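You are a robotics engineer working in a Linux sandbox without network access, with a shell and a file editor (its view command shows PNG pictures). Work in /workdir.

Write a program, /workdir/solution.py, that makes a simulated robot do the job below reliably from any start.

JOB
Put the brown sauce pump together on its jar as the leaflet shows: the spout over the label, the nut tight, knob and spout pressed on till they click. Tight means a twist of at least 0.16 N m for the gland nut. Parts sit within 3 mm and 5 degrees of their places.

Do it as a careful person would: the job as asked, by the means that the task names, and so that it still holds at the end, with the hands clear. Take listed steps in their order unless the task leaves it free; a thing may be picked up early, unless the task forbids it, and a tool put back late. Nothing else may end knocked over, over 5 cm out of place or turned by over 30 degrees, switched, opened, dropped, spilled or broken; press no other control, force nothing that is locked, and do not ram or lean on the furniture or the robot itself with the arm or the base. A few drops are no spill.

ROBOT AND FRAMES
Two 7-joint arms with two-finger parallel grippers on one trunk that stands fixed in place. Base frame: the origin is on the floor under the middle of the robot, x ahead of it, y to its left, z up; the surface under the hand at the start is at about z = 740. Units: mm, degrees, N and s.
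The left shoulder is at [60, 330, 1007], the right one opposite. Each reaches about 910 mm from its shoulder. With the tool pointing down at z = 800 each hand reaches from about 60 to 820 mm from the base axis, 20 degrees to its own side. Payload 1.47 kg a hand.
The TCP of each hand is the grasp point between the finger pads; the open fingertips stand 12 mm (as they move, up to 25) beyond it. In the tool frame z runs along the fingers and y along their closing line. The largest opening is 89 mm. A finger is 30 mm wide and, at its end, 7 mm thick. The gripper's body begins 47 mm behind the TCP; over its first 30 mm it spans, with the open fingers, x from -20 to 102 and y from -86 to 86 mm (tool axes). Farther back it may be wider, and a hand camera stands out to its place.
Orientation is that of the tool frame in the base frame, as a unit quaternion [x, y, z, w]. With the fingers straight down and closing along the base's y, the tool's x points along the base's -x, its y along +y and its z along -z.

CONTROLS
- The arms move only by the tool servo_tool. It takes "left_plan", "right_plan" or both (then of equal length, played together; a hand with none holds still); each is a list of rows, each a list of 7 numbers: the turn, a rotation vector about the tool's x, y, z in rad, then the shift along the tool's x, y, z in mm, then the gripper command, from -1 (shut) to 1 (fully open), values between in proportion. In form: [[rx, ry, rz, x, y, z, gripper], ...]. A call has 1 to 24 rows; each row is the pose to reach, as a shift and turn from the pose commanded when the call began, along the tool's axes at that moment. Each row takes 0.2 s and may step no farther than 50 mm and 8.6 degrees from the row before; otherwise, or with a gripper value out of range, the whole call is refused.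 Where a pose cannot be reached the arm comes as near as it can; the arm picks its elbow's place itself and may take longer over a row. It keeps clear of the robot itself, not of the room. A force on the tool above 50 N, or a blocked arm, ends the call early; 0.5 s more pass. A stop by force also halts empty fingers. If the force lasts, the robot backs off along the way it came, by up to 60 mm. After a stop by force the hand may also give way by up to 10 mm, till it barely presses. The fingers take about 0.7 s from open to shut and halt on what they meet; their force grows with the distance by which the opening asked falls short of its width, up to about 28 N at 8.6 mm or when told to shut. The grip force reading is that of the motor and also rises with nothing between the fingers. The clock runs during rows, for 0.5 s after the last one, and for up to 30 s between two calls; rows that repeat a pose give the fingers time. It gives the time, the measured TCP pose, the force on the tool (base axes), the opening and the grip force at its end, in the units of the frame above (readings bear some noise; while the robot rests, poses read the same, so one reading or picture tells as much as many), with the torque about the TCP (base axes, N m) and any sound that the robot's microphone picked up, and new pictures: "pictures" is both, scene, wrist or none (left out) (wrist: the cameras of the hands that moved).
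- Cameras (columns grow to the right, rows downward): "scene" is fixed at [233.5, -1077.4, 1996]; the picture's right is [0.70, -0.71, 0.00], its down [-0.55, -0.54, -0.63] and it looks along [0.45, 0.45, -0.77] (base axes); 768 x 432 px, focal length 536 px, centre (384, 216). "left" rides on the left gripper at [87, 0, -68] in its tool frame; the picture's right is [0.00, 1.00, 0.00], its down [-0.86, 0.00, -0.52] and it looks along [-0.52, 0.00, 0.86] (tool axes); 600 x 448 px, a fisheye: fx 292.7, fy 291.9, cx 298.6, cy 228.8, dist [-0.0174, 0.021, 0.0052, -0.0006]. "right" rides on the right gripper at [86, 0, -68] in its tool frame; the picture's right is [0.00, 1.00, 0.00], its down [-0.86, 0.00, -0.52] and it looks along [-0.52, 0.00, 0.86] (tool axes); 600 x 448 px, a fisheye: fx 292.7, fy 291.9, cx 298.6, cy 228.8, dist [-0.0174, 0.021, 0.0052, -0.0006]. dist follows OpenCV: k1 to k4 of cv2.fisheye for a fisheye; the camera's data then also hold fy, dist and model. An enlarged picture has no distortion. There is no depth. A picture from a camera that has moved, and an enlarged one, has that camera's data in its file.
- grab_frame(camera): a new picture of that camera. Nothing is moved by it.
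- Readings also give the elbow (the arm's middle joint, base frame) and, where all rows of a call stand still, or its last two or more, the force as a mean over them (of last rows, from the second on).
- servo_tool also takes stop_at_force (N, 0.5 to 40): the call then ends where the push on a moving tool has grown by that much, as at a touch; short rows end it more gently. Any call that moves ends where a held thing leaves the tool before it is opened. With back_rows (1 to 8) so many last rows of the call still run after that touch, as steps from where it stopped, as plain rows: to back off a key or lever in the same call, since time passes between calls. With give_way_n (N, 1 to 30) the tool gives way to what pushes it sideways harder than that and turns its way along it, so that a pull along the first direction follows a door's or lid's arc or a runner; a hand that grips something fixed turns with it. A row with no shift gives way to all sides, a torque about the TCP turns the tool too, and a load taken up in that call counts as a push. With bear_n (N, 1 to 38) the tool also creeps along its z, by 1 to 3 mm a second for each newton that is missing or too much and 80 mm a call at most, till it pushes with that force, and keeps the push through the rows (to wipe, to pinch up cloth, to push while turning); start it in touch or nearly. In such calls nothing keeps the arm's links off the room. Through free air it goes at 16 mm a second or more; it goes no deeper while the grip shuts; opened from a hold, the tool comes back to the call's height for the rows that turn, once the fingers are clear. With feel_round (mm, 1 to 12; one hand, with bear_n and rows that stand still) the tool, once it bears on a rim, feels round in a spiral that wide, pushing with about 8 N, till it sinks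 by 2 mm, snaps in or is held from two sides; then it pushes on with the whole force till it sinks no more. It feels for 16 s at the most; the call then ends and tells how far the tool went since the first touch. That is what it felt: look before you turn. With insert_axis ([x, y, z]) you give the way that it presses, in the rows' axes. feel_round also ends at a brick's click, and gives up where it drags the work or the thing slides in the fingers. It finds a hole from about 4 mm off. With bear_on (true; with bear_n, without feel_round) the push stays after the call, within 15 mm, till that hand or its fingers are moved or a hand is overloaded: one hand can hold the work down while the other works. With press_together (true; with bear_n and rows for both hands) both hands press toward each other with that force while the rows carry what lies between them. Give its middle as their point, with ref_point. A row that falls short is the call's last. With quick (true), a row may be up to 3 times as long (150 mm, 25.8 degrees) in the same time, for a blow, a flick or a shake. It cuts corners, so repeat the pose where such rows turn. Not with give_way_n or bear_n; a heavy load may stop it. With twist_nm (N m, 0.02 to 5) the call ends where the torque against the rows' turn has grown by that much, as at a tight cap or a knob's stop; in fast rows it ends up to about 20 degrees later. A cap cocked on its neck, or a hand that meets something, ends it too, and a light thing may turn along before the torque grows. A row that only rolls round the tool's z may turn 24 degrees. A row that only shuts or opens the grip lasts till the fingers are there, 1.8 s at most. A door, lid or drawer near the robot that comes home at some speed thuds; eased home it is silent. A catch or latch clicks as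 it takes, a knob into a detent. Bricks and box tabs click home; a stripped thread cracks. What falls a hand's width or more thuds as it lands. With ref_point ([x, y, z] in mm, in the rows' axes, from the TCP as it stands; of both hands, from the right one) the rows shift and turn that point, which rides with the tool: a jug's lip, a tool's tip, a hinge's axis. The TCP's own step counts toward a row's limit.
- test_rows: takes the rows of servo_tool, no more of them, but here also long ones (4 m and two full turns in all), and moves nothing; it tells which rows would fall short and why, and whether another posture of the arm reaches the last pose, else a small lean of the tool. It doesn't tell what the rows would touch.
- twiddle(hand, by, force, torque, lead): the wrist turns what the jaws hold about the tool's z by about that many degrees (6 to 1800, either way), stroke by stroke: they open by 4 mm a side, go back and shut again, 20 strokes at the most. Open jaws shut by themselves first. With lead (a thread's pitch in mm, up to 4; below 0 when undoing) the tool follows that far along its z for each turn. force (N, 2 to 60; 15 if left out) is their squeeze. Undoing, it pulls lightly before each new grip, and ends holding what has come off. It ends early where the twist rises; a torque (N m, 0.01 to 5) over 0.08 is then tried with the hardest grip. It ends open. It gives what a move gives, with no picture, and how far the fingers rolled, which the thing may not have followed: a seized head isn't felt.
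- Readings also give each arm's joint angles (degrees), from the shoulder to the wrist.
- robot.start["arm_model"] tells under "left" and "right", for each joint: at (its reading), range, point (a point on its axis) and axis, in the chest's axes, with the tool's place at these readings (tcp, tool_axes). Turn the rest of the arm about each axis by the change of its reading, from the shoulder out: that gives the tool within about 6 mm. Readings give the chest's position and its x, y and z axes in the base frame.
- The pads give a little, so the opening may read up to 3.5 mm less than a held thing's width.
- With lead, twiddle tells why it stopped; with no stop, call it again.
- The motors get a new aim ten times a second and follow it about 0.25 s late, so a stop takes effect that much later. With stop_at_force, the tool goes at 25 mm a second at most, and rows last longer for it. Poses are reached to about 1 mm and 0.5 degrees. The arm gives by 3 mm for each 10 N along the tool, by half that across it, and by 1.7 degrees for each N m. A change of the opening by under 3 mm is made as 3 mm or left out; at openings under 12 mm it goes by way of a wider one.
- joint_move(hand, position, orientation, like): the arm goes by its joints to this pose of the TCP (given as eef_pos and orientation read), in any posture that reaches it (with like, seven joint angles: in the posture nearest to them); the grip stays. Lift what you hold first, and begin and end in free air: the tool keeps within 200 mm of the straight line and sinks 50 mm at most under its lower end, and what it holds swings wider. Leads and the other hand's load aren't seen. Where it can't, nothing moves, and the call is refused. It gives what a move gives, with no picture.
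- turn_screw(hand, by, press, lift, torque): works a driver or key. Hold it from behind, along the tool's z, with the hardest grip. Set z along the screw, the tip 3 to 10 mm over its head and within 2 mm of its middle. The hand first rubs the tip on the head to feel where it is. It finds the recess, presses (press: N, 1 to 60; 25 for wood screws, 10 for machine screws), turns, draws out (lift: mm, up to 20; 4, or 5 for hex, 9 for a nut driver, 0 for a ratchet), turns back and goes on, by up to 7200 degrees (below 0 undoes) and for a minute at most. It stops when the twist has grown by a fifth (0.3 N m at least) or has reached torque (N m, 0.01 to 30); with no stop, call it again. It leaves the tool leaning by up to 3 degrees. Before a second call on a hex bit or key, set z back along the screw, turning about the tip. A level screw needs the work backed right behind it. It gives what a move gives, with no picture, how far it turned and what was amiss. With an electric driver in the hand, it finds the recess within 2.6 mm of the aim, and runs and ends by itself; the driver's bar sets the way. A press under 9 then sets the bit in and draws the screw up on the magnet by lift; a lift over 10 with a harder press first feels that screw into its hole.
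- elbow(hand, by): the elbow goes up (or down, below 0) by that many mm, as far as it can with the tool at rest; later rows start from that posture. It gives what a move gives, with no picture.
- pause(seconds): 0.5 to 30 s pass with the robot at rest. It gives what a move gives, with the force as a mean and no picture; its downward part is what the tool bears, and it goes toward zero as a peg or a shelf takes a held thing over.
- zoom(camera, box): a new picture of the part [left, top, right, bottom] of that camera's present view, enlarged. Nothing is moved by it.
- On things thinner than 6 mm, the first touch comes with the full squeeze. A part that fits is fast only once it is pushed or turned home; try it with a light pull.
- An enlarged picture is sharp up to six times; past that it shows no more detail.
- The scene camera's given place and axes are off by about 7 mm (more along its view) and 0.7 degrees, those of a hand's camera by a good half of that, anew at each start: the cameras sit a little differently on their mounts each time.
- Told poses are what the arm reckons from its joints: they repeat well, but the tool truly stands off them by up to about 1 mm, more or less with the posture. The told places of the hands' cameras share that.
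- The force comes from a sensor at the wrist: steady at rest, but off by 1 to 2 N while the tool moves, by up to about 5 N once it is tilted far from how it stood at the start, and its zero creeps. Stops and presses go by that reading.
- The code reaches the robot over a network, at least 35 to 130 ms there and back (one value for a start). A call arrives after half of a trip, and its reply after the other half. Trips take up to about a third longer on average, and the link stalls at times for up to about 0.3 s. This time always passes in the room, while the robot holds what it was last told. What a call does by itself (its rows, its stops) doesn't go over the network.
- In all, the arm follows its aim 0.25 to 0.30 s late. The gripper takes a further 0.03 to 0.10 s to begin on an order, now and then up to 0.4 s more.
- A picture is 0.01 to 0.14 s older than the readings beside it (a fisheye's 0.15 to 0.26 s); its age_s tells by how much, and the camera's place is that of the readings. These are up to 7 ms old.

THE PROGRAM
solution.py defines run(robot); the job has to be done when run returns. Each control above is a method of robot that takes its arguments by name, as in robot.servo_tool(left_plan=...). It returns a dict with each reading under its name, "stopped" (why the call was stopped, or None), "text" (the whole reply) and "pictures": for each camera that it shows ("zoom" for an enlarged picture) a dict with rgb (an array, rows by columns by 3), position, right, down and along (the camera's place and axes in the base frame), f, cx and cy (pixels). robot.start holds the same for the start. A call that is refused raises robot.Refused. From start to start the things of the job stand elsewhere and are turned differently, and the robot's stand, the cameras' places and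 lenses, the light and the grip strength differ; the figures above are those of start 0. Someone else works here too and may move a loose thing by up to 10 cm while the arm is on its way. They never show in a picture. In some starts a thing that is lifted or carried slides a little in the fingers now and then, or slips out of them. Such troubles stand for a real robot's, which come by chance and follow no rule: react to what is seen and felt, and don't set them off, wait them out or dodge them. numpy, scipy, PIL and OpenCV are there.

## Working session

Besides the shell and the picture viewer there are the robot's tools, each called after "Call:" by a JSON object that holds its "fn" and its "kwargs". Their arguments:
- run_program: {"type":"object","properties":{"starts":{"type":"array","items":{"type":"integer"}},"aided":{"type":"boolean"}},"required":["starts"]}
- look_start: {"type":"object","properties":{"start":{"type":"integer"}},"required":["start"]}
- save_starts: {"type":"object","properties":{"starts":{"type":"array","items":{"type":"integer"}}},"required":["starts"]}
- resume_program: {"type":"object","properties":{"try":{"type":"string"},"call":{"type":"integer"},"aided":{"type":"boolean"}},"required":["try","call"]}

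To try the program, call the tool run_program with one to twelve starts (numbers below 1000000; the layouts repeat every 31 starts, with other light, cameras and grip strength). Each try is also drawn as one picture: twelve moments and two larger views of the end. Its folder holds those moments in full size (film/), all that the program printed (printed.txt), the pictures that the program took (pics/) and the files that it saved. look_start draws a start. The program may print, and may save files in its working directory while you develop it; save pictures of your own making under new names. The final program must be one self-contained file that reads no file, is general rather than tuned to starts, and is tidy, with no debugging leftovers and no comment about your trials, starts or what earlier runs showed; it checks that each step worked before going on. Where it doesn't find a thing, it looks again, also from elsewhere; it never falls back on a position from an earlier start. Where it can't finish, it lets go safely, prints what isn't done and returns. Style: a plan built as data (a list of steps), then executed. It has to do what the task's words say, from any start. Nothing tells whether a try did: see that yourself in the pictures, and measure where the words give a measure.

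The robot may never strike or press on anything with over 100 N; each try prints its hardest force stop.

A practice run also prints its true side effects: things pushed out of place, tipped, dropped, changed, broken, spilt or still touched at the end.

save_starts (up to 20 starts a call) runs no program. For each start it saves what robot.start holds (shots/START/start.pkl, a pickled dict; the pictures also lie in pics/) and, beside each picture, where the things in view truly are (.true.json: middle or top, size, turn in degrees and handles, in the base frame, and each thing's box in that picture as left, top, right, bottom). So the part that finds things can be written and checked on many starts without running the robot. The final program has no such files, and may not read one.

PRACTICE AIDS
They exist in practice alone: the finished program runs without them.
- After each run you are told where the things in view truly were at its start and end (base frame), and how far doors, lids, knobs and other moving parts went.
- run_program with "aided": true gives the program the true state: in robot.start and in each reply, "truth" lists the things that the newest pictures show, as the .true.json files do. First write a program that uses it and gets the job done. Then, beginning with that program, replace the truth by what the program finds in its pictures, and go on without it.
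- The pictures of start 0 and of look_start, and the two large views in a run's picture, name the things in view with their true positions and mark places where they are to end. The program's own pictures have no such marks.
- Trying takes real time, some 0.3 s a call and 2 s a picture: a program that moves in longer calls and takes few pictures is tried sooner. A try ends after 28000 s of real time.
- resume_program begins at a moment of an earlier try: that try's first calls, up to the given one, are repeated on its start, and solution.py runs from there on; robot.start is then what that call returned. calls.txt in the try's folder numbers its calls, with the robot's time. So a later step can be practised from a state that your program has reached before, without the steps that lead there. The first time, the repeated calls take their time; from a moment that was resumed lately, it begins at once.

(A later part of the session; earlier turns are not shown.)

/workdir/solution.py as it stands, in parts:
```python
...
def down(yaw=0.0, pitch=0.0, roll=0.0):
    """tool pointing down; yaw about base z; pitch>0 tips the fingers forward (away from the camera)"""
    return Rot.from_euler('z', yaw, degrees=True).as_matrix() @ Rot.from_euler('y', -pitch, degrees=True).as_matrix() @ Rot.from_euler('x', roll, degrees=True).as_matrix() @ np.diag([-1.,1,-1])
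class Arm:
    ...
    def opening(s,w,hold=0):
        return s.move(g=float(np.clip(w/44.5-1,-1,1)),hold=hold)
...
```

View /workdir/pics/a.png

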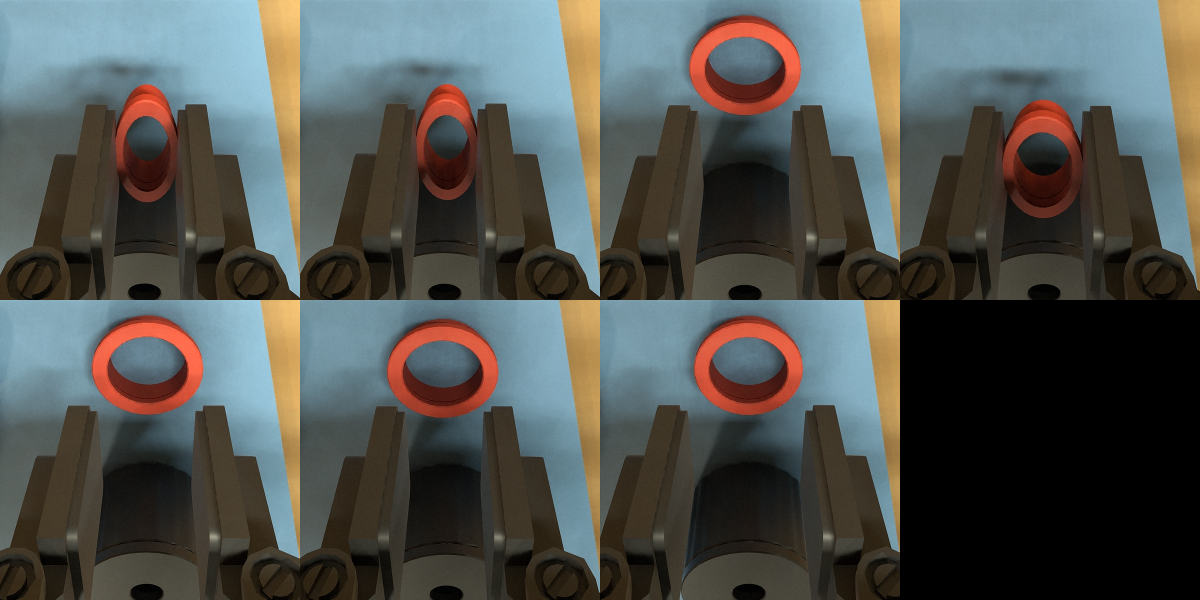

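```bash
cd /workdir/dev; cat > a_vision.py <<'EOF'
from collections import namedtuple

import cv2
import numpy as np
from scipy.optimize import least_squares
from scipy.spatial.transform import Rotation

UP = np.array([0.0, 0.0, 1.0])


# ---------------------------------------------------------------- geometry

class Pose:
    """A rigid placement: rotation matrix R and position p in mm."""

    def __init__(self, p=(0, 0, 0), R=None):
        self.p = np.array(p, float)
        self.R = np.eye(3) if R is None else np.array(R, float)

    def __mul__(self, other):
        return Pose(self(other.p), self.R @ other.R)

    def __call__(self, points):
        return np.asarray(points, float) @ self.R.T + self.p

    def inverse(self):
        return Pose(-self.R.T @ self.p, self.R.T)

    def shifted(self, by):
        return Pose(self.p + by, self.R)

    def nudged(self, step):
        """Shifted by step[:3] and turned about its own origin by step[3:] degrees."""
        return Pose(self.p + step[:3], turn(step[3:]) @ self.R)

    @property
    def yaw(self):
        return np.degrees(np.arctan2(-self.R[0, 1], self.R[1, 1]))

    @property
    def tilt(self):
        return np.degrees(np.arccos(min(1.0, abs(self.R[2, 2]))))


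def turn(degrees):
    return Rotation.from_rotvec(np.asarray(degrees, float), degrees=True).as_matrix()


def upright(p, yaw=0.0):
    return Pose(p, turn([0, 0, yaw]))


def pointing_down(p, yaw=0.0):
    return Pose(p, turn([0, 0, yaw]) @ np.diag([-1.0, 1.0, -1.0]))


def wrap(angle, period=360.0):
    return (angle + period / 2) % period - period / 2


def unit(v):
    return v / (np.linalg.norm(v, axis=-1, keepdims=True) + 1e-12)


def apart(a, b):
    """The level distance between two points."""
    return float(np.hypot(a[0] - b[0], a[1] - b[1]))


def fingertip(width):
    """How far the fingertips stand beyond the TCP: they swing on 55 mm links."""
    return np.sqrt(55.0 ** 2 - (width / 2 - 9.0) ** 2) - 29.5


# ---------------------------------------------------------------- shapes
# A shape gives the points and directions of the edges that it shows to an eye.

class Turned:
    """A solid of revolution. Its (radius, height) profile runs from the foot up and over the top."""

    def __init__(self, *profile, at=(0, 0, 0), plain=()):
        self.profile = np.array(profile, float)
        self.at = np.array(at, float)
        self.plain = plain
        self.section = np.zeros((4 * int(self.profile[:, 1].max()) + 9, 4 * int(self.profile[:, 0].max()) + 9), np.uint8)
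        cv2.fillPoly(self.section, [np.round(self.profile * 4 + [0, 2]).astype(np.int32)], 1)
        self.section = cv2.erode(self.section, np.ones((3, 3), np.uint8))

    def edges(self, eye, spacing):
        eye = eye - self.at
        sides = np.roll(self.profile, -1, 0) - self.profile
        normals = unit(sides[:, ::-1] * [1, -1])
        points, directions = [], []
        for i, (r, z) in enumerate(self.profile):
            if r > 0 and i not in self.plain:
                a = np.linspace(0, 2 * np.pi, max(12, int(2 * np.pi * r / spacing)), endpoint=False)
                radial = np.stack([np.cos(a), np.sin(a), 0 * a], 1)
                ring = r * radial + z * UP
                below, above = (((n[0] * radial + n[1] * UP) * (eye - ring)).sum(1) > 0 for n in normals[[i - 1, i]])
                shown = (below != above) | (below & above & (normals[i - 1] @ normals[i] < 0.5))
                points.append(ring[shown])
                directions.append(np.cross(UP, radial[shown]))
            if abs(sides[i, 0]) < 0.01 and sides[i, 1] > 4 and np.hypot(*eye[:2]) > 2 * r > 0:
                heights = np.arange(z + 1, z + sides[i, 1] - 0.9, spacing)[:, None]
                for sign in (1, -1):
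                    a = np.arctan2(eye[1], eye[0]) + sign * np.arccos(r / np.hypot(*eye[:2]))
                    points.append([r * np.cos(a), r * np.sin(a), 0] + heights * UP)
                    directions.append(0 * heights + UP)
        return np.vstack(points) + self.at, np.vstack(directions)

    def contains(self, points):
        q = points - self.at
        rows = np.clip(np.round(q[..., 2] * 4 + 2), 0, self.section.shape[0] - 1).astype(int)
        columns = np.clip(np.round(np.hypot(q[..., 0], q[..., 1]) * 4), 0, self.section.shape[1] - 1).astype(int)
        return self.section[rows, columns] > 0


class Outline:
    """A level rectangle with round corners."""

    def __init__(self, half_x, half_y, corner, height):
        self.half, self.corner, self.height = np.array([half_x, half_y, 0.0]), corner, height

    def edges(self, eye, spacing):
        points, directions = [], []
        inner = self.half - [self.corner, self.corner, 0]
        for axis in (0, 1):
            along, across = np.eye(3)[axis], np.eye(3)[1 - axis]
            steps = np.linspace(-1, 1, int(inner[axis] / spacing) + 2)[:, None] * inner[axis]
            for sign in (1, -1):
                points.append(steps * along + sign * self.half * across)
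                directions.append(0 * steps + along)
        a = np.radians([30, 60, 120, 150, 210, 240, 300, 330])
        radial = np.stack([np.cos(a), np.sin(a), 0 * a], 1)
        points.append(np.sign(radial) * inner + self.corner * radial)
        directions.append(np.cross(UP, radial))
        return np.vstack(points) + self.height * UP, np.vstack(directions)

    def contains(self, points):
        return np.zeros(points.shape[:-1], bool)


class Pipe:
    """A round tube along a chain of points."""

    def __init__(self, radius, *path):
        self.radius, self.path = radius, np.array(path, float)

    def edges(self, eye, spacing):
        points, directions = [], []
        for a, b in zip(self.path, self.path[1:]):
            count = max(1, int(np.linalg.norm(b - a) / spacing))
            middles = a + (np.arange(count)[:, None] + 0.5) / count * (b - a)
            sideways = np.cross(unit(b - a), unit(eye - middles))
            clear = np.linalg.norm(sideways, axis=1) > 0.3
            for sign in (1, -1):
                points.append((middles + sign * self.radius * unit(sideways))[clear])
                directions.append((0 * middles + unit(b - a))[clear])
        return np.vstack(points), np.vstack(directions)

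    def contains(self, points):
        inside = np.zeros(points.shape[:-1], bool)
        for a, b in zip(self.path, self.path[1:]):
            t = np.clip((points - a) @ (b - a) / ((b - a) @ (b - a)), 0, 1)
            inside |= np.linalg.norm(points - a - t[..., None] * (b - a), axis=-1) < self.radius - 0.4
        return inside


class Sphere:
    def __init__(self, radius):
        self.radius = radius

    def edges(self, eye, spacing):
        centre = self.radius * UP
        sight = unit(eye - centre)
        u = unit(np.cross(sight, [0.0, 1.0, 0.2]))
        a = np.linspace(0, 2 * np.pi, 32, endpoint=False)[:, None]
        radial = np.cos(a) * u + np.sin(a) * np.cross(sight, u)
        return centre + self.radius * radial, np.cross(sight, radial)

    def contains(self, points):
        return np.zeros(points.shape[:-1], bool)


def hidden(shapes, points, eye):
    """Which of the points the shapes hide from the eye."""
    steps = np.cumsum(np.linspace(0.6, 4.0, 60))[:, None, None]
    sight = points + steps * unit(eye - points)
    return np.any([shape.contains(sight).any(0) for shape in shapes], 0)


# ---------------------------------------------------------------- pictures

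class View:
    """A hand camera's picture, with the pose of the tool and of the camera on it."""

    def __init__(self, picture, tool, mount, width):
        self.lens, self.tool, self.mount, self.width = picture, tool, mount, width
        self.rgb = picture["rgb"]
        smooth = cv2.GaussianBlur(np.sqrt(self.rgb.astype(np.float32) + 6), (0, 0), 1.1)
        self.slopes = [cv2.Sobel(smooth, cv2.CV_32F, dx, 1 - dx, scale=1 / 8) for dx in (1, 0)]
        self.grain = max(0.02, float(np.percentile(np.sqrt(sum(s ** 2 for s in self.slopes).sum(2)), 35)))

    @property
    def eye(self):
        return self.tool(self.mount.p)

    def pixels(self, points, mount=None):
        return project(self.lens, (self.tool * (mount or self.mount)).inverse()(points))

    def sample(self, image, pixels):
        flat = pixels.reshape(-1, 2).astype(np.float32)
        padded = np.resize(flat, (-(-len(flat) // 1000), 1000, 2))
        values = cv2.remap(image, padded, None, cv2.INTER_LINEAR)
        return values.reshape(padded.shape[0] * 1000, -1)[:len(flat)].reshape(*pixels.shape[:-1], -1)

    def contrast(self, pixels, normals):
        """The change of colour across and along edges, in units of the picture's grain."""
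        du, dv = (self.sample(s, pixels) for s in self.slopes)
        nu, nv = normals[..., :1], normals[..., 1:]
        return (np.linalg.norm(du * nu + dv * nv, axis=-1) / self.grain,
                np.linalg.norm(dv * nu - du * nv, axis=-1) / self.grain)

    def normals(self, points, directions):
        """The pixels of edge points, the edges' normals there, and the pixels per mm."""
        pixels = self.pixels(points)
        along = unit(self.pixels(points + 0.1 * directions) - pixels)
        across = unit(np.cross(directions, points - self.eye))
        normals = along[..., ::-1] * [1, -1]
        return pixels, normals, np.abs(((self.pixels(points + across) - pixels) * normals).sum(-1)) + 1e-6

    def sees(self, points):
        """Which points lie in the picture, and not behind the gripper."""
        pixels = self.pixels(points)
        size = np.array(self.rgb.shape[1::-1])
        clear = ((pixels > 4) & (pixels < size - 5)).all(-1)
        eye, ray = self.mount.p, self.tool.inverse()(points) - self.mount.p
        clear &= unit(ray) @ self.mount.R[:, 2] > 0.48
        tip = fingertip(self.width)
        for x in (15.5, 8.0, 0.0, -8.0, -15.5):
            t = (x - eye[0]) / np.minimum(ray[..., 0], -1e-6)
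            y, z = np.abs(eye[1] + t * ray[..., 1]) - self.width / 2, eye[2] + t * ray[..., 2]
            finger = (y > -0.6) & (((y < 8) & (z < tip + 0.8)) | ((y < 15) & (z < tip - 7)))
            clear &= ~((t < 1) & (finger | ((y > -3) & (z < tip - 36)) | (z < -38)))
        return clear


def project(lens, points):
    """The pixels of points that are given in the camera's frame."""
    if lens.get("model") == "fisheye":
        radius = np.hypot(points[..., 0], points[..., 1]) + 1e-9
        angle = np.arctan2(radius, points[..., 2])
        scale = angle * np.polyval([*lens["dist"][::-1], 1.0], angle ** 2) / radius
    else:
        scale = 1 / np.maximum(points[..., 2], 1e-3)
    focal = [lens["f"], lens.get("fy", lens["f"])]
    return points[..., :2] * scale[..., None] * focal + [lens["cx"] - 0.5, lens["cy"] - 0.5]


def shown_edges(shapes, pose, view, spacing, screens=()):
    """The edges of a thing that a view shows, in the thing's frame. Screens are (shapes, pose) in the way."""
    eye = pose.inverse()(view.eye)
    points, directions = (np.vstack(v) for v in zip(*(shape.edges(eye, spacing) for shape in shapes)))
    keep = view.sees(pose(points)) & ~hidden(shapes, points, eye)
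    for screen, place in screens:
        keep &= ~hidden(screen, (place.inverse() * pose)(points), place.inverse()(view.eye))
    return points[keep], directions[keep]


def match_edges(shapes, pose, view, reach, screens=()):
    """Pairs each edge point of a thing with the best edge of the picture within reach (mm)."""
    points, directions = shown_edges(shapes, pose, view, 1.5, screens)
    if not len(points):
        return points, np.zeros((0, 2)), np.zeros((0, 2)), np.zeros(0), np.zeros(0)
    pixels, normals, scale = view.normals(pose(points), directions @ pose.R.T)
    span = np.maximum(reach * scale, 1.8)[:, None]
    steps = np.linspace(-1, 1, 2 * int(span.max() * 1.5) + 3)
    across, along = view.contrast(pixels[:, None] + (span * steps)[..., None] * normals[:, None], normals[:, None])
    peak = np.zeros(across.shape, bool)
    peak[:, 1:-1] = (across[:, 1:-1] >= across[:, :-2]) & (across[:, 1:-1] > across[:, 2:])
    merit = np.where(peak & (across > 2.5) & (across > 1.8 * along), np.sqrt(across) * np.exp(-steps ** 2), 0)
    best, rows = np.clip(merit.argmax(1), 1, len(steps) - 2), np.arange(len(points))
    a, b, c = (across[rows, best + k] for k in (-1, 0, 1))
    offset = steps[best] + np.clip((a - c) / np.minimum(2 * (a - 2 * b + c), -1e-6), -1, 1) * (steps[1] - steps[0])
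    weight = np.where(merit[rows, best] > 0, np.minimum(b / 8, 1.0), 0.0)
    return points, pixels + span * offset[:, None] * normals, normals, scale, weight


Fit = namedtuple("Fit", "pose support count")


def fit_things(things, views, reach=3.0, mount_slack=None, screens=()):
    """Fits the edges of things, each (shapes, pose, slack), to the views; with mount_slack, the camera's mount too.

    A slack is the expected error of the six values of a pose; zero holds a value fixed.
    Gives a Fit for each thing (support is the share of its edges that were found) and the mount.
    """
    slack = np.array([thing[2] for thing in things] + [mount_slack or [0] * 6], float)
    origins = [thing[1] for thing in things] + [views[0].mount]
    free = slack > 0

    def placed(x):
        steps = np.zeros(slack.shape)
        steps[free] = x * slack[free]
        return [origin.nudged(step) for origin, step in zip(origins, steps)]

    def misses(poses, k, view, points, targets, normals, scale):
        return ((view.pixels(poses[k](points), poses[-1]) - targets) * normals).sum(1) / scale

    def residuals(x, matches, tolerance):
        poses = placed(x)
        terms = [x]
        for *match, weight in matches:
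            miss = misses(poses, *match) / tolerance
            terms.append(np.sqrt(weight) * miss / np.sqrt(1 + miss ** 2 / 2))
        return np.concatenate(terms)

    x = np.zeros(free.sum())
    while True:
        poses = placed(x)
        for view in views:
            view.mount = poses[-1]
        matches = [(k, view, *match_edges(thing[0], poses[k], view, max(reach, 0.7), screens))
                   for k, thing in enumerate(things) for view in views]
        if reach < 0.5:
            break
        if len(x):
            x = least_squares(residuals, x, args=(matches, max(reach / 3, 0.2)), xtol=1e-4, ftol=1e-4, max_nfev=12).x
        reach *= 0.65
    fits = []
    for k in range(len(things)):
        found = np.concatenate([(np.abs(misses(poses, *m[:-1])) < np.maximum(0.4, 0.7 / m[5])) & (m[6] > 0)
                                for m in matches if m[0] == k])
        fits.append(Fit(poses[k], found.mean() if len(found) else 0.0, len(found)))
    return fits, poses[-1]
EOF
cat > parts0.py <<'EOF'
from a_vision import *
MOUNT=Pose([86.6,0,-68],np.array([[0,-0.8563,-0.5165],[1,0,0],[0,-0.5165,0.8563]]))
MOUNT.R=Rotation.from_matrix(MOUNT.R).as_matrix()
SH={
'seal':[Turned((13,0),(15.5,0),(15.5,8.5),(18.5,8.5),(18.5,11),(13,11))],
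'guide':[Turned((5.7,0),(9.2,0),(9.2,7),(13,7),(13,16),(5.7,16))],
'nut':[Turned((20,0),(25,0),(25,40),(6,40),(6,36),(20,36))],
'knob':[Turned((5,0),(11,0),(11,12),(19,15),(19,24),(17,26),(10,27.5),(0,28),(0,15))],
'spring':[Turned((7.6,0),(9,0),(9,60),(7.6,60))],
'plunger':[Turned((0,0),(9.2,0),(9.2,14),(5,14),(5,99),(0,99))],
'barrel':[Turned((4,0),(12.5,0),(12.5,100),(18.5,100),(18.5,103),(12.5,103),(12.5,115),(9.7,115),(9.7,4))],
'ball':[Sphere(7)],
'lid':[Outline(54.5,69.5,9,11),Turned((16,11),(20,11),(20,28),(16,28),at=(0,22,0)),Turned((6,11),(11,11),(11,23),(6,23),at=(0,-38,0))],
'jar':[Outline(52.5,67.5,9,95),Outline(47.5,62.5,4,95)],
}
EOF
cat > dbg.py <<'EOF'
import pickle, glob, os
def load_view(f,mount):
    r=pickle.load(open(f,'rb')); pic=list(r['pictures'].values())[0]
    p,R=pic['tool']; return View(pic,Pose(p,R),mount,pic['width'])
def overlay(view,items,size=400,screens=(),crop=False):
    im=view.rgb.copy(); k=size/im.shape[1]; im=(255*(im/255.)**0.75).astype(np.uint8); o=np.zeros(2)
    if crop:
        sh,pose=items[0]; pts,_=shown_edges(sh,pose,view,1.5)
        if len(pts):
            u=view.pixels(pose(pts)); c=(u.min(0)+u.max(0))/2; h=(u.max(0)-u.min(0)).max()*0.6+6
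            o=c-h; k=size/(2*h)
    im=cv2.warpAffine(im,np.array([[k,0,(0.5-o[0])*k-0.5],[0,k,(0.5-o[1])*k-0.5]]),(size,size if crop else int(im.shape[0]*k)),flags=cv2.INTER_CUBIC)
    for sh,pose in items:
        pts,t,n,s,w=match_edges(sh,pose,view,0.7,screens)
        if not len(pts): continue
        u=view.pixels(pose(pts)); ok=(np.abs(((u-t)*n).sum(1)/s)<np.maximum(0.4,0.7/s))&(w>0)
        for q,g in zip((u+0.5-o)*k-0.5,ok):
            cv2.circle(im,(int(q[0]*16),int(q[1]*16)),14,(0,255,0) if g else (255,0,255),-1,cv2.LINE_AA,4)
    return im
def tile(name,ims,cols=4):
    h=max(i.shape[0] for i in ims); w=max(i.shape[1] for i in ims); rows=(len(ims)+cols-1)//cols
    M=np.zeros((rows*h,cols*w,3),np.uint8)
    for k,i in enumerate(ims): M[(k//cols)*h:(k//cols)*h+i.shape[0],(k%cols)*w:(k%cols)*w+i.shape[1]]=i
    cv2.imwrite(name,M[:,:,::-1])
EOF
cat > c1.py <<'EOF'
from parts0 import *
exec(open('dbg.py').read())
import time
D='/workdir/runs/006_start0/'
P={'seal':(467,-86,760),'guide':(484,-154,760),'nut':(545,-87,760),'knob':(505,-219,760),'spring':(594,-183,760),'plunger':(682,-162,746)}
views=[load_view(D+f'R_{n}_{y}.pkl',MOUNT) for n in('seal','guide','nut') for y in (0,-70,-140)]
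t=time.time()
fits,m=fit_things([(SH[n],upright(P[n]),[2,2,0,0,0,0]) for n in('seal','guide','nut')],views,5,[3,3,3,.5,.5,.5])
print(time.time()-t,m.p,np.degrees(Rotation.from_matrix(m.R@MOUNT.R.T).as_rotvec()))
for f in fits: print(f.pose.p,f.support,f.count)
pickle.dump(m,open('mR.pkl','wb'))
ims=[]
for n in P:
    vs=[load_view(D+f'R_{n}_{y}.pkl',m) for y in (0,-70,-140)]
    (f,),_=fit_things([(SH[n],upright(P[n]),[2,2,0,0,0,0])],vs,3); print(n,f.pose.p,f.support)
    ims.append(overlay(vs[0],[(SH[n],f.pose)]))
P={'lid':upright((647,371,760),-92),'barrel':upright((448,404,740)),'jar':upright((571,136,740),135),'ball':upright((511,345,767))}
views=[load_view(D+f'L_{n}_{y}.pkl',MOUNT) for n in('lid','barrel','jar') for y in (0,70,140)]
fits,m=fit_things([(SH[n],P[n],[2,2,0,0,0,1]) for n in P],views,5,[3,3,3,.5,.5,.5])
print(m.p,np.degrees(Rotation.from_matrix(m.R@MOUNT.R.T).as_rotvec()))
pickle.dump(m,open('mL.pkl','wb'))
for n,f in zip(P,fits):
    print(n,f.pose.p,f.pose.yaw,f.support); ims.append(overlay(load_view(D+f'L_{n}_0.pkl',m),[(SH[n],f.pose)]))
tile('/workdir/pics/a.png',ims,4)
EOF
python3 c1.py
```

```text
0.6408202648162842 [ 89.74393185   1.74384127 -72.42944724] [-0.03453893  0.64902734 -0.00803963]
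[467.12697588 -85.83259223 760.        ] 0.8463949843260188 638
[ 483.89365797 -153.74425149  760.        ] 0.8050139275766016 359
[544.76112924 -87.23525615 760.        ] 0.842391304347826 736
seal [467.12599371 -85.831593   760.        ] 0.8539130434782609
guide [ 483.8933363  -153.74225826  760.        ] 0.8050139275766016
nut [544.74939412 -87.22783937 760.        ] 0.8464730290456431
knob [ 505.57169265 -218.56705498  760.        ] 0.8801498127340824
spring [ 593.91276256 -183.50168788  760.        ] 0.9059304703476483
plunger [ 681.42713053 -161.67038697  746.        ] 0.592
[ 91.18493083  -2.58196798 -69.70792165] [ 0.14966566 -0.12795314 -0.12233545]
lid [647.25962033 371.35922335 760.        ] -91.82091631304952 0.640924464487035
barrel [448.21283024 404.36041867 740.        ] -0.01464309996159841 0.6470028544243578
jar [570.80003681 135.84180972 740.        ] 135.2889959978234 0.5581140350877193
ball [510.89334093 345.27716149 767.        ] -0.008168232978534232 0.5409836065573771
```

View /workdir/pics/a.png

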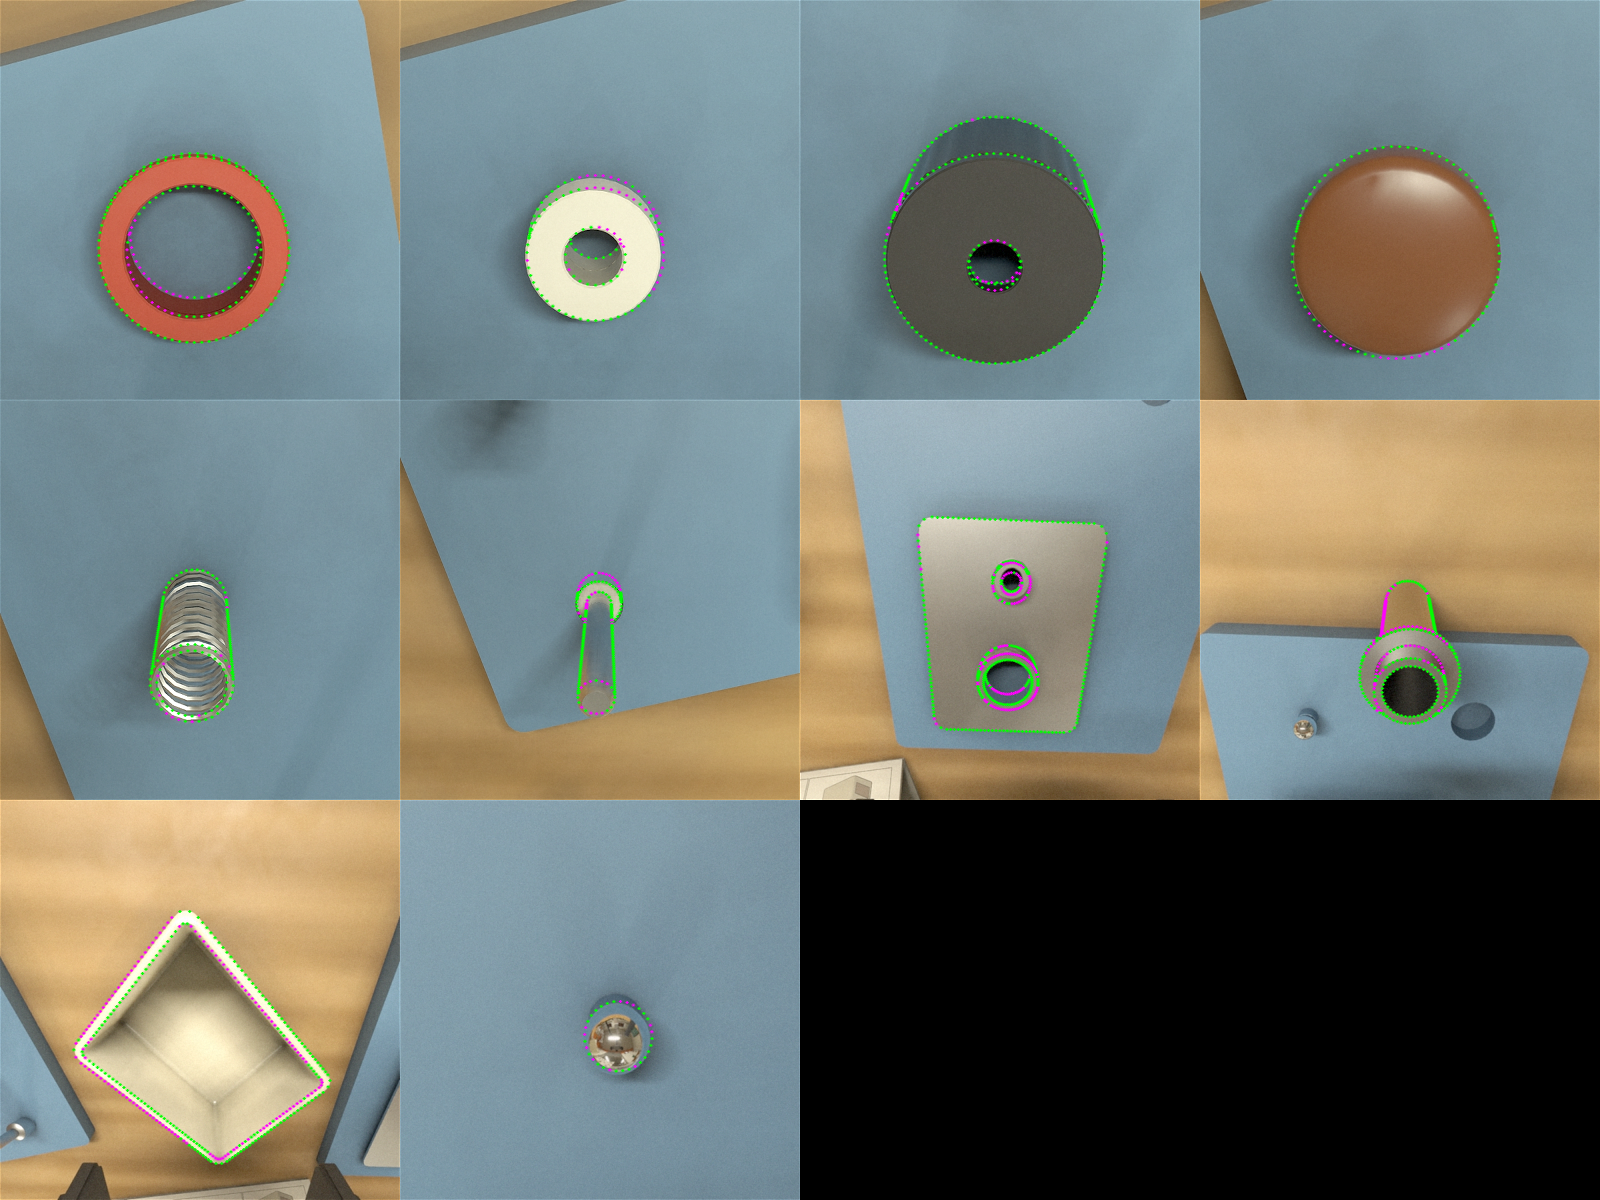

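```bash
cd /workdir/dev; cat > c2.py <<'EOF'
from parts0 import *
exec(open('dbg.py').read())
from scipy.ndimage import maximum_filter
D='/workdir/runs/006_start0/'
mR=pickle.load(open('mR.pkl','rb')); mL=pickle.load(open('mL.pkl','rb'))
def hough(vs,poses,at,rr,zr,name,top=7):
    rs=np.arange(*rr,0.1); zs=np.arange(*zr,0.2); a=np.linspace(0,2*np.pi,48,endpoint=False)
    rad=np.stack([np.cos(a),np.sin(a),0*a],1); H=0
    for v,pose in zip(vs,poses):
        P=rs[:,None,None,None]*rad+zs[None,:,None,None]*UP+np.array(at)
        u,n,s=v.normals(pose(P),np.broadcast_to(np.cross(UP,rad)@pose.R.T,P.shape))
        c,l=v.contrast(u,n); H=H+np.log1p(np.maximum(c-l,0)).mean(-1)/len(vs)
    pk=np.argwhere(H==maximum_filter(H,(5,7))); pk=sorted(pk,key=lambda q:-H[tuple(q)])[:top]
    print(name,[(round(float(rs[i]),1),round(float(zs[j]),1),round(float(H[i,j]),2)) for i,j in pk])
P={'seal':(467,-86,760),'guide':(484,-154,760),'nut':(545,-87,760),'knob':(505,-219,760),'spring':(594,-183,760),'plunger':(682,-162,746)}
for n,rr,zr in (('seal',(11,20),(-2,13)),('guide',(4,14),(-2,18)),('nut',(4,26),(32,43)),('knob',(16,21),(12,29)),('spring',(6,10),(55,63)),('plunger',(3,6),(95,102)),('plunger',(7,12),(10,17))):
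    vs=[load_view(D+f'R_{n}_{y}.pkl',mR) for y in (0,-70,-140)]
    fs=[fit_things([(SH[n],upright(P[n]),[2,2,0,0,0,0])],[v],2)[0][0].pose for v in vs]
    print('   ',[np.round(f.p[:2],2).tolist() for f in fs]); hough(vs,fs,(0,0,0),rr,zr,n)
P={'lid':upright((647,371,760),-92),'barrel':upright((448,404,740)),'jar':upright((571,136,740),135),'ball':upright((511,345,767))}
for n,at,rr,zr in (('barrel',(0,0,0),(8,20),(97,118)),('lid',(0,22,0),(14,22),(-2,31)),('lid',(0,-38,0),(4,13),(5,27))):
    vs=[load_view(D+f'L_{n}_{y}.pkl',mL) for y in (0,70,140)]
    fs=[fit_things([(SH[n],P[n],[2,2,0,0,0,1])],[v],2)[0][0].pose for v in vs]
    print('   ',[np.round(f.p[:2],2).tolist() for f in fs]); hough(vs,fs,at,rr,zr,n)
def top(v,pose,z,xr,yr,s):
    X,Y=np.meshgrid(np.arange(*xr,1/s),np.arange(*yr,1/s)); u=v.pixels(pose(np.stack([X,Y,0*X+z],-1))).astype(np.float32)
    im=cv2.remap(v.rgb,u,None,cv2.INTER_CUBIC); ov=im.copy()
    for x in range(int(np.ceil(xr[0]/5))*5,xr[1],5): cv2.line(ov,(int((x-xr[0])*s),0),(int((x-xr[0])*s),9999),(0,255,255) if x else (255,0,0))
    for y in range(int(np.ceil(yr[0]/5))*5,yr[1],5): cv2.line(ov,(0,int((y-yr[0])*s)),(9999,int((y-yr[0])*s)),(0,255,255) if y else (255,0,0))
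    return cv2.addWeighted(im,0.75,ov,0.25,0)
ims=[]
for v,f in list(zip(vs,fs))[:2]:
    ims+= [top(v,f,28,(-25,25),(-5,45),8),top(v,f,23,(-25,25),(-65,-15),8)]
tile('/workdir/pics/a.png',ims)
EOF
python3 c2.py
```

```text
    [[467.23, -85.92], [467.1, -85.61], [467.09, -85.94]]
seal [(13.4, 10.8, 3.71), (18.7, 10.2, 3.63), (12.0, 4.0, 2.3), (13.1, 0.8, 2.1), (13.3, -0.0, 2.1), (17.0, 1.0, 1.97), (11.0, 6.8, 1.59)]
    [[484.34, -154.22], [483.8, -153.68], [483.95, -153.7]]
guide [(5.6, 15.4, 4.4), (12.9, 15.4, 4.07), (13.9, 12.0, 2.5), (13.1, 8.0, 2.13), (4.5, 10.8, 2.1), (11.2, -0.8, 1.65), (9.7, 2.8, 1.5)]
    [[544.84, -87.12], [544.67, -87.0], [544.73, -87.43]]
nut [(6.0, 41.0, 3.65), (24.5, 41.0, 3.03), (5.6, 39.0, 2.96), (24.8, 40.2, 2.81), (4.4, 41.8, 0.99), (4.1, 42.6, 0.97), (24.2, 33.8, 0.88)]
    [[505.17, -218.37], [505.63, -218.49], [505.58, -218.71]]
knob [(19.0, 23.8, 3.11), (17.7, 27.0, 2.16), (19.3, 18.4, 1.69), (18.0, 12.0, 1.22), (17.3, 16.6, 1.01), (16.8, 14.0, 1.0), (16.4, 12.6, 0.98)]
    [[593.91, -183.48], [593.73, -183.23], [594.19, -183.41]]
spring [(9.2, 58.4, 2.84), (8.3, 55.6, 2.84), (9.0, 60.2, 2.83), (7.8, 56.6, 2.75), (7.5, 60.0, 2.72), (8.8, 57.2, 2.7), (7.5, 55.6, 2.68)]
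    [[681.4, -161.62], [681.19, -160.96], [682.11, -161.86]]
plunger [(5.0, 101.4, 2.15), (3.0, 101.8, 1.03), (5.1, 95.6, 1.01), (3.5, 95.0, 0.53), (3.7, 97.0, 0.5)]
    [[681.4, -161.62], [681.19, -160.96], [682.11, -161.86]]
plunger [(9.1, 13.6, 2.96), (9.8, 15.8, 2.68), (9.5, 16.2, 2.66), (7.0, 16.8, 0.55)]
    [[448.05, 404.44], [448.29, 404.22], [448.09, 404.33]]
barrel [(9.6, 115.2, 3.96), (18.3, 104.4, 2.34), (18.5, 103.6, 2.33), (12.8, 115.2, 2.25), (11.5, 111.2, 2.06), (17.7, 100.2, 1.79), (13.9, 106.6, 1.6)]
    [[647.27, 371.45], [647.34, 371.28], [647.23, 371.4]]
lid [(16.1, 28.0, 3.5), (17.5, 23.6, 2.01), (18.1, 22.0, 1.96), (20.1, 17.4, 1.92), (20.5, 16.4, 1.92), (14.5, 19.8, 1.74), (18.8, 27.6, 1.72)]
    [[647.27, 371.45], [647.34, 371.28], [647.23, 371.4]]
lid [(8.3, 21.8, 2.59), (5.4, 25.8, 2.22), (6.4, 26.8, 2.18), (6.4, 13.6, 2.09), (6.9, 5.0, 2.0), (6.4, 7.8, 1.94), (10.5, 9.6, 1.84)]
```

View /workdir/pics/a.png

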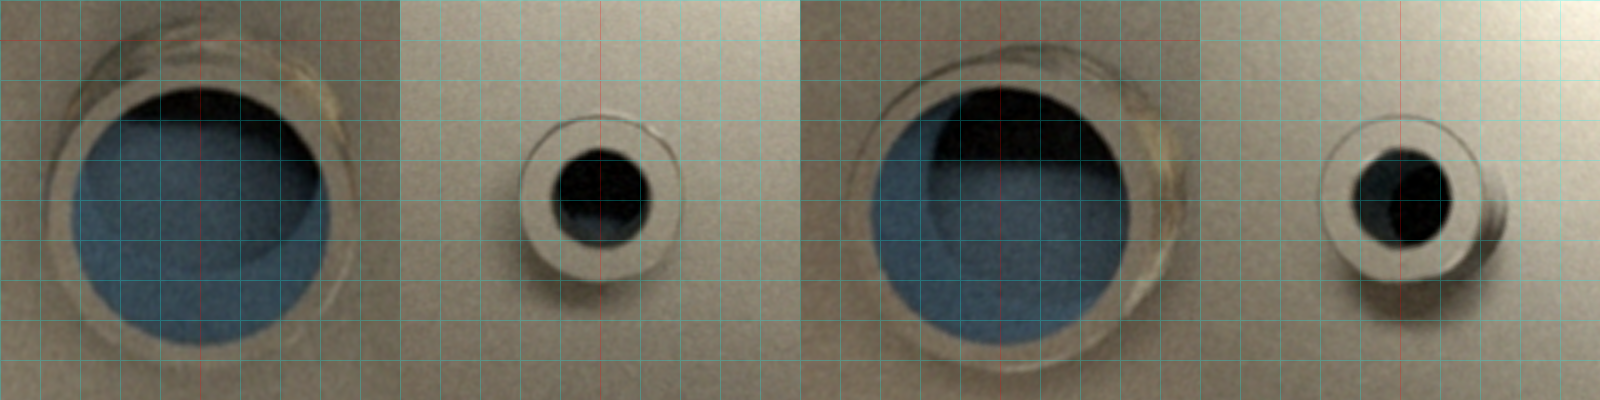

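```bash
cd /workdir/dev; cat > b_hand.py <<'EOF'


# ---------------------------------------------------------------- hands

class Hand:
    """One arm with its gripper and camera."""

    FULL_OPENING = 89.0
    GIVE = np.array([0.15, 0.15, 0.3])  # mm for each N, along the tool's axes

    def __init__(self, robot, name):
        self.robot, self.name = robot, name
        self.side = 1 if name == "left" else -1
        self.shoulder = np.array([60.0, 330.0 * self.side, 1007.0])
        self.easy_yaw = 30.0 * self.side
        self.lens = robot.start["pictures"][name]
        self.read(robot.start, 1.0)
        self.opening = self.FULL_OPENING if self.width > 85 else 0.0 if self.squeeze > 10 else self.width
        axes = np.stack([self.lens[k] for k in ("right", "down", "along")], 1)
        self.mount = self.pose.inverse() * Pose(self.lens["position"], Rotation.from_matrix(axes).as_matrix())

    def read(self, reply, trust):
        """Takes a reply's readings, and draws the reckoned commanded pose toward them by the share trust."""
        self.reply = reply
        self.pose = Pose(reply[self.name + "_eef_pos"], Rotation.from_quat(reply[self.name + "_orientation"]).as_matrix())
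        self.force = np.array(reply[self.name + "_force"], float)
        self.torque = np.array(reply[self.name + "_wrist_torque"], float)
        self.width, self.squeeze = reply[self.name + "_grip_width"], reply[self.name + "_grip_force"]
        unloaded = self.pose.p - self.pose.R @ (self.GIVE * (self.force @ self.pose.R))
        aim = getattr(self, "aim", self.pose)
        gap = np.r_[unloaded - aim.p, Rotation.from_matrix(self.pose.R @ aim.R.T).as_rotvec(degrees=True)]
        self.aim = aim.nudged(gap * (trust if np.abs(gap).max() < 2.5 else 1.0))
        return reply

    def yaw_of(self, pose):
        """A pose's yaw, counted through the range that this wrist turns in."""
        middle = 140.0 * self.side
        return middle + wrap(pose.yaw - middle)

    def reach_left(self, p):
        """How much farther out than p the hand could stand with its fingers down."""
        return 76.0 + np.sqrt(max(645.0 ** 2 - (p[2] + 247.0 - self.shoulder[2]) ** 2, 0.0)) - apart(p, self.shoulder)

    def play(self, poses, **options):
        """Sends poses as rows, with the present opening."""
        grip = float(np.clip(2 * self.opening / self.FULL_OPENING - 1, -1, 1))
        for first in range(0, len(poses), 24):
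            steps = [self.aim.inverse() * pose for pose in poses[first:first + 24]]
            rows = [[*Rotation.from_matrix(s.R).as_rotvec().tolist(), *s.p.tolist(), grip] for s in steps]
            reply = self.robot.servo_tool(**{self.name + "_plan": rows}, **options)
            self.aim = poses[first + len(rows) - 1]
            self.read(reply, 1.0 if reply["stopped"] or "bear_n" in options or "give_way_n" in options else 0.35)
            if reply["stopped"]:
                break
        return reply

    def line(self, start, end, step, swing=8.0):
        """The poses along a straight line, turning the way that the wrist's range allows."""
        spin = self.yaw_of(end) - self.yaw_of(start)
        lean = Rotation.from_matrix((turn([0, 0, spin]) @ start.R).T @ end.R).as_rotvec(degrees=True)
        count = int(max(np.linalg.norm(end.p - start.p) / step, (abs(spin) + np.linalg.norm(lean)) / swing)) + 1
        return [Pose(start.p + (end.p - start.p) * t, turn([0, 0, spin * t]) @ start.R @ turn(lean * t))
                for t in np.arange(1, count + 1) / count]

    def move(self, *targets, step=40.0, swing=8.0, **options):
        poses = [pose for a, b in zip((self.aim, *targets), targets) for pose in self.line(a, b, step, swing)]
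        return self.play(poses, **options)

    def shift(self, by, **options):
        return self.move(self.aim.shifted(by), **options)

    def travel(self, target, height, step=40.0):
        """Goes up to at least this height, across, and down to the target."""
        height = max(height, min(self.aim.p[2], target.p[2]))
        return self.move(*(pose.shifted(UP * max(height - pose.p[2], 0)) for pose in (self.aim, target)), target, step=step)

    def settle(self, target, tolerance=0.35):
        """Goes to a pose and corrects till the readings agree with it."""
        self.move(target, step=10)
        for _ in range(6):
            if apart(self.pose.p, target.p) < tolerance:
                break
            self.move(target)

    def open_to(self, opening):
        self.opening = opening
        return self.play([self.aim])

    def rest(self, seconds=0.5):
        return self.read(self.robot.pause(seconds=seconds), 0.0)

    def look(self, point=None, radius=None):
        """A picture at rest: the whole view, or enlarged to show a ball of this radius round the point."""
        self.rest()
        if point is None:
            picture = self.robot.grab_frame(camera=self.name)["pictures"][self.name]
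        else:
            seen = (self.pose * self.mount).inverse()(point)
            half = int(np.clip(radius * self.lens["f"] / np.linalg.norm(seen), 50, 150))
            size = np.array(self.lens["rgb"].shape[1::-1])
            u, v = np.clip(project(self.lens, seen), half, size - half).astype(int).tolist()
            picture = self.robot.zoom(camera=self.name, box=[u - half, v - half, u + half, v + half])["pictures"]["zoom"]
        return View(picture, self.pose, self.mount, self.width)
EOF
cat > parts1.py <<'EOF'
SH={
'seal':[Turned((13.3,0),(15.5,0),(15.5,8),(18.6,8),(18.6,10.5),(13.3,10.5))],
'guide':[Turned((5.6,0),(9.1,0),(9.1,6.8),(12.9,6.8),(12.9,15.6),(5.6,15.6))],
'nut':[Turned((20,0),(25,0),(25,36),(24.7,40.3),(5.8,40.3),(5.8,36),(20,36))],
'knob':[Turned((5,0),(11,0),(11,12),(19,15),(19,23.8),(17,26),(10,27.5),(0,28),(0,15))],
'spring':[Turned((7.6,0),(9,0),(9,60),(7.6,60))],
'plunger':[Turned((0,0),(9.1,0),(9.1,13.8),(5,13.8),(5,99),(0,99))],
'barrel':[Turned((4,0),(11,0),(12.5,2),(12.5,101),(18.4,101),(18.4,103.8),(12.5,103.8),(12.5,115),(9.6,115),(9.6,4))],
'ball':[Sphere(7)],
'lid':[Outline(54.5,69.5,9,11),Turned((16.1,11),(19.8,11),(19.3,28),(16.1,28),at=(0,22,0)),Turned((6.1,11),(10.2,11),(10.2,23),(6.1,23),at=(0,-40,0))],
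'jar':[Outline(52.3,67.3,9,94),Outline(47.7,62.7,4,94)],
}
import pickle
def truth(r): return {t['name'].split()[-1]:t for t in r.get('truth',[])}
def extra(r): return [l for l in r['text'].split('\n') if not l.startswith(('left_','right_','time','chest')) and 'joints allow' not in l]
def show(h,tag): print(f"[{h.reply['time']:.0f}] {tag}: p",np.round(h.pose.p,1),'F',h.force,'T',h.torque,'w',h.width,h.squeeze,'|',h.reply['stopped'],extra(h.reply))
N=[0]
def fit1(h,view,n,pose,slack,reach=4,tag='',shapes=None):
    shapes=shapes or SH[n]
    (f,),_=fit_things([(shapes,pose,slack)],[view],reach)
    N[0]+=1; cv2.imwrite(f'ov{N[0]:03d}_{n}_{tag}.png',overlay(view,[(shapes,f.pose)],600)[:,:,::-1])
    pickle.dump((view.lens,view.tool,view.mount,view.width,f.pose),open(f'ov{N[0]:03d}_{n}_{tag}.pkl','wb'))
    print(f'   fit {n} {tag}',np.round(f.pose.p,2),'yaw %.1f tilt %.1f sup %.2f n %d'%(f.pose.yaw,f.pose.tilt,f.support,f.count),'d',np.round(f.pose.p-pose.p,2))
    return f.pose
def tp(T,n):
    t=T[n]; return upright([*t['centre'][:2],t['foot_top_z'][0]],t['yaw'])
def hands(robot):
    L,R=Hand(robot,'left'),Hand(robot,'right')
    L.mount=Pose([91.18,-2.58,-69.71],turn([0.15,-0.128,-0.122])@M0); R.mount=Pose([89.74,1.74,-72.43],turn([-0.035,0.649,-0.008])@M0)
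    return L,R
M0=Rotation.from_matrix(np.array([[0,-0.8563,-0.5165],[1,0,0],[0,-0.5165,0.8563]])).as_matrix()
def pick(h,n,pose,height,tipz,width,yaw,rad,slack=[2,2,0,0,0,0],at=(0,0,0),shapes=None):
    c=pose(at); top=pose.p[2]+height
    h.opening=width+16
    h.travel(pointing_down([c[0],c[1],top+75],yaw)*Pose([-20,0,0]),960)
    pose=fit1(h,h.look(c+UP*height/2,rad),n,pose,slack,tag='pick',shapes=shapes); c=pose(at)
    g=pointing_down(c+UP*(tipz+fingertip(width)),yaw)
    h.move(pointing_down([c[0],c[1],top+35],yaw)); h.move(g.shifted(UP*4),step=15); h.settle(g); h.open_to(0); show(h,'grip '+n)
    hold=h.pose.inverse()*pose
    h.shift(UP*40,step=10); h.move(Pose([*h.aim.p[:2],max(960,h.aim.p[2])],h.aim.R)); show(h,'lifted')
    return hold
def inhand(h,n,hold,height,rad,slack=[1,1,1,1,1,0]):
    p=h.pose*hold; v=h.look(p([0,0,height/2]),rad); p=fit1(h,v,n,h.pose*hold,slack,2.5,'held'); return h.pose.inverse()*p
EOF
cat > e6.py <<'EOF'
def run(robot):
    L,R=hands(robot); T=truth(robot.start)
    R.travel(pointing_down([400,-330,1000],-30),1000)
    jar=tp(T,'jar'); L.opening=30
    L.travel(pointing_down(jar.p+UP*230,45)*Pose([-20,0,0]),960)
    jar=fit1(L,L.look(jar.p+UP*90,100),'jar',jar,[2,2,0,0,0,1])
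    g=pointing_down(jar([-50,0,95]),225)
    L.move(g.shifted(UP*60)); L.move(g,step=15); L.open_to(0); hold=L.pose.inverse()*jar
    L.shift(UP*8,step=3); L.move((upright([350,100,748],135)*hold.inverse()),step=20);  L.move((upright([350,60,748],-90)*hold.inverse()),step=20); show(L,'jar')
    L.shift(-UP*8,step=3); L.open_to(30); L.shift(UP*100)
    lid=tp(T,'lid')
    hold=pick(L,'lid',lid,28,14,40,lid.yaw+180,90,[2,2,0,0,0,1],at=(0,22,0))
    v=L.look(); p=fit1(L,v,'lid',L.pose*hold,[1,1,1,1,1,1],2.5,'held'); hold=L.pose.inverse()*p
    L.travel(pointing_down([372,190,960],90),960)
    jar=fit1(L,L.look(),'jar',upright([350,60,740],-90),[3,3,0,0,0,2],6)
    goal=jar*Pose([0,0,87])*hold.inverse()
    L.move(goal.shifted(UP*60)); L.settle(goal.shifted(UP*11)); show(L,'over')
    L.move(goal.shifted(-UP*3),step=2,stop_at_force=6); show(L,'lid down'); print('goal',goal.p)
    L.open_to(56); L.shift(UP*100)
    lid=fit1(L,L.look(jar.p+UP*100,100),'lid',jar*Pose([0,0,87]),[2,2,1,1,1,1])
    L.travel(pointing_down([400,330,1000],30),1000)
    hold=pick(R,'seal',tp(T,'seal'),10.5,6,17,-30,35)
    R.look((R.pose*hold).p,35)
    neck=lid([0,22,28])
    R.travel(pointing_down(neck+UP*70,-30)*Pose([-35,0,0]),960)
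    lid=fit1(R,R.look(neck,60),'lid',lid,[2,2,0,0,0,1],tag='R'); neck=lid([0,22,28])
    goal=upright(neck-UP*8,(R.pose*hold).yaw)*hold.inverse()
    R.move(goal.shifted(UP*25)); R.settle(goal.shifted(UP*10)); show(R,'over')
    R.move(goal.shifted(UP*2),step=1,stop_at_force=3); show(R,'seal down'); print('goal',goal.p)
    R.look(neck,35)
    for w in (22,28,34,45): R.open_to(w); show(R,'open')
    R.look(neck,35)
    R.shift(UP*50); v=R.look(neck,35); fit1(R,v,'seal',upright(neck-UP*8),[1,1,2,2,2,0])
    print(truth(robot.grab_frame(camera='right'))['seal'])
EOF
cat > mk.sh <<'EOF'
#!/bin/bash
cd /workdir/dev; cat a_vision.py b_hand.py dbg.py parts1.py "$@" > ../solution.py; python3 -m py_compile ../solution.py
EOF
chmod +x mk.sh; ./mk.sh e6.py
```

```text
(no output)
```

Call:
{"fn": "run_program", "kwargs": {"starts": [0], "aided": true}}

```text
start 0: the program crashed; ended at 6 s after 4 calls; force stops 0; side effects: none; picture: runs/008_start0/film.png
truly, at the start (base frame, mm): brown sauce jar middle [571.0, 136.0, 787.0], turned 135.0 degrees; sauce pump lid middle [647.0, 371.0, 774.0], turned -92.0 degrees; barrel seal middle [467.0, -86.0, 765.0], turned -76.0 degrees; pump barrel middle [448.0, 404.0, 797.0], turned 165.0 degrees; valve ball middle [511.0, 345.0, 774.0], turned -92.0 degrees; pump spring middle [594.0, -183.0, 790.0], turned -76.0 degrees; pump plunger middle [682.0, -162.0, 795.0], turned -76.0 degrees; rod guide middle [484.0, -154.0, 768.0], turned -76.0 degrees; gland nut middle [545.0, -87.0, 780.0], turned -76.0 degrees; plunger knob middle [505.0, -219.0, 774.0], turned -76.0 degrees; pump spout middle [630.0, -61.0, 784.0], turned -76.0 degrees; blue peg board middle [581.0, -130.0, 761.0], turned -76.0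 degrees; blue drying board middle [602.0, 392.0, 754.0], turned -92.0 degrees
truly, at the end (base frame, mm): brown sauce jar middle [571.0, 136.0, 787.0], turned 135.0 degrees; sauce pump lid middle [647.0, 371.0, 774.0], turned -92.0 degrees; barrel seal middle [467.0, -86.0, 765.0], turned -76.0 degrees; pump barrel middle [448.0, 404.0, 797.0], turned 165.0 degrees; valve ball middle [511.0, 345.0, 774.0], turned -92.0 degrees; pump spring middle [594.0, -183.0, 790.0], turned -76.0 degrees; pump plunger middle [682.0, -162.0, 795.0], turned -76.0 degrees; rod guide middle [484.0, -154.0, 768.0], turned -76.0 degrees; gland nut middle [545.0, -87.0, 780.0], turned -76.0 degrees; plunger knob middle [505.0, -219.0, 774.0], turned -76.0 degrees; pump spout middle [630.0, -61.0, 784.0], turned -76.0 degrees; blue drying board middle [602.0, 392.0, 754.0], turned -92.0 degrees; sauce pump leaflet middle [891.0, 83.0, 873.0], turned -81.0 degrees; blue peg board middle [581.0, -130.0, 761.0], turned -76.0 degrees
Traceback (most recent call last):
  File "solution.py", line 511, in run
    jar=fit1(L,L.look(jar.p+UP*90,100),'jar',jar,[2,2,0,0,0,1])
  File "solution.py", line 484, in fit1
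    pickle.dump((view.lens,view.tool,view.mount,view.width,f.pose),open(f'ov{N[0]:03d}_{n}_{tag}.pkl','wb'))
    ~~~~~~~~~~~^^^^^^^^^^^^^^^^^^^^^^^^^^^^^^^^^^^^^^^^^^^^^^^^^^^^^^^^^^^^^^^^^^^^^^^^^^^^^^^^^^^^^^^^^^^^^
_pickle.PicklingError: Can't pickle <class '<run_path>.Pose'>: import of module '<run_path>' failed
```

```bash
cd /workdir/dev; sed -i 's/pickle.dump((view.lens,view.tool,view.mount,view.width,f.pose)/pickle.dump((view.lens,vars(view.tool),vars(view.mount),view.width,vars(f.pose))/' parts1.py; ./mk.sh e6.py
```

```text
(no output)
```

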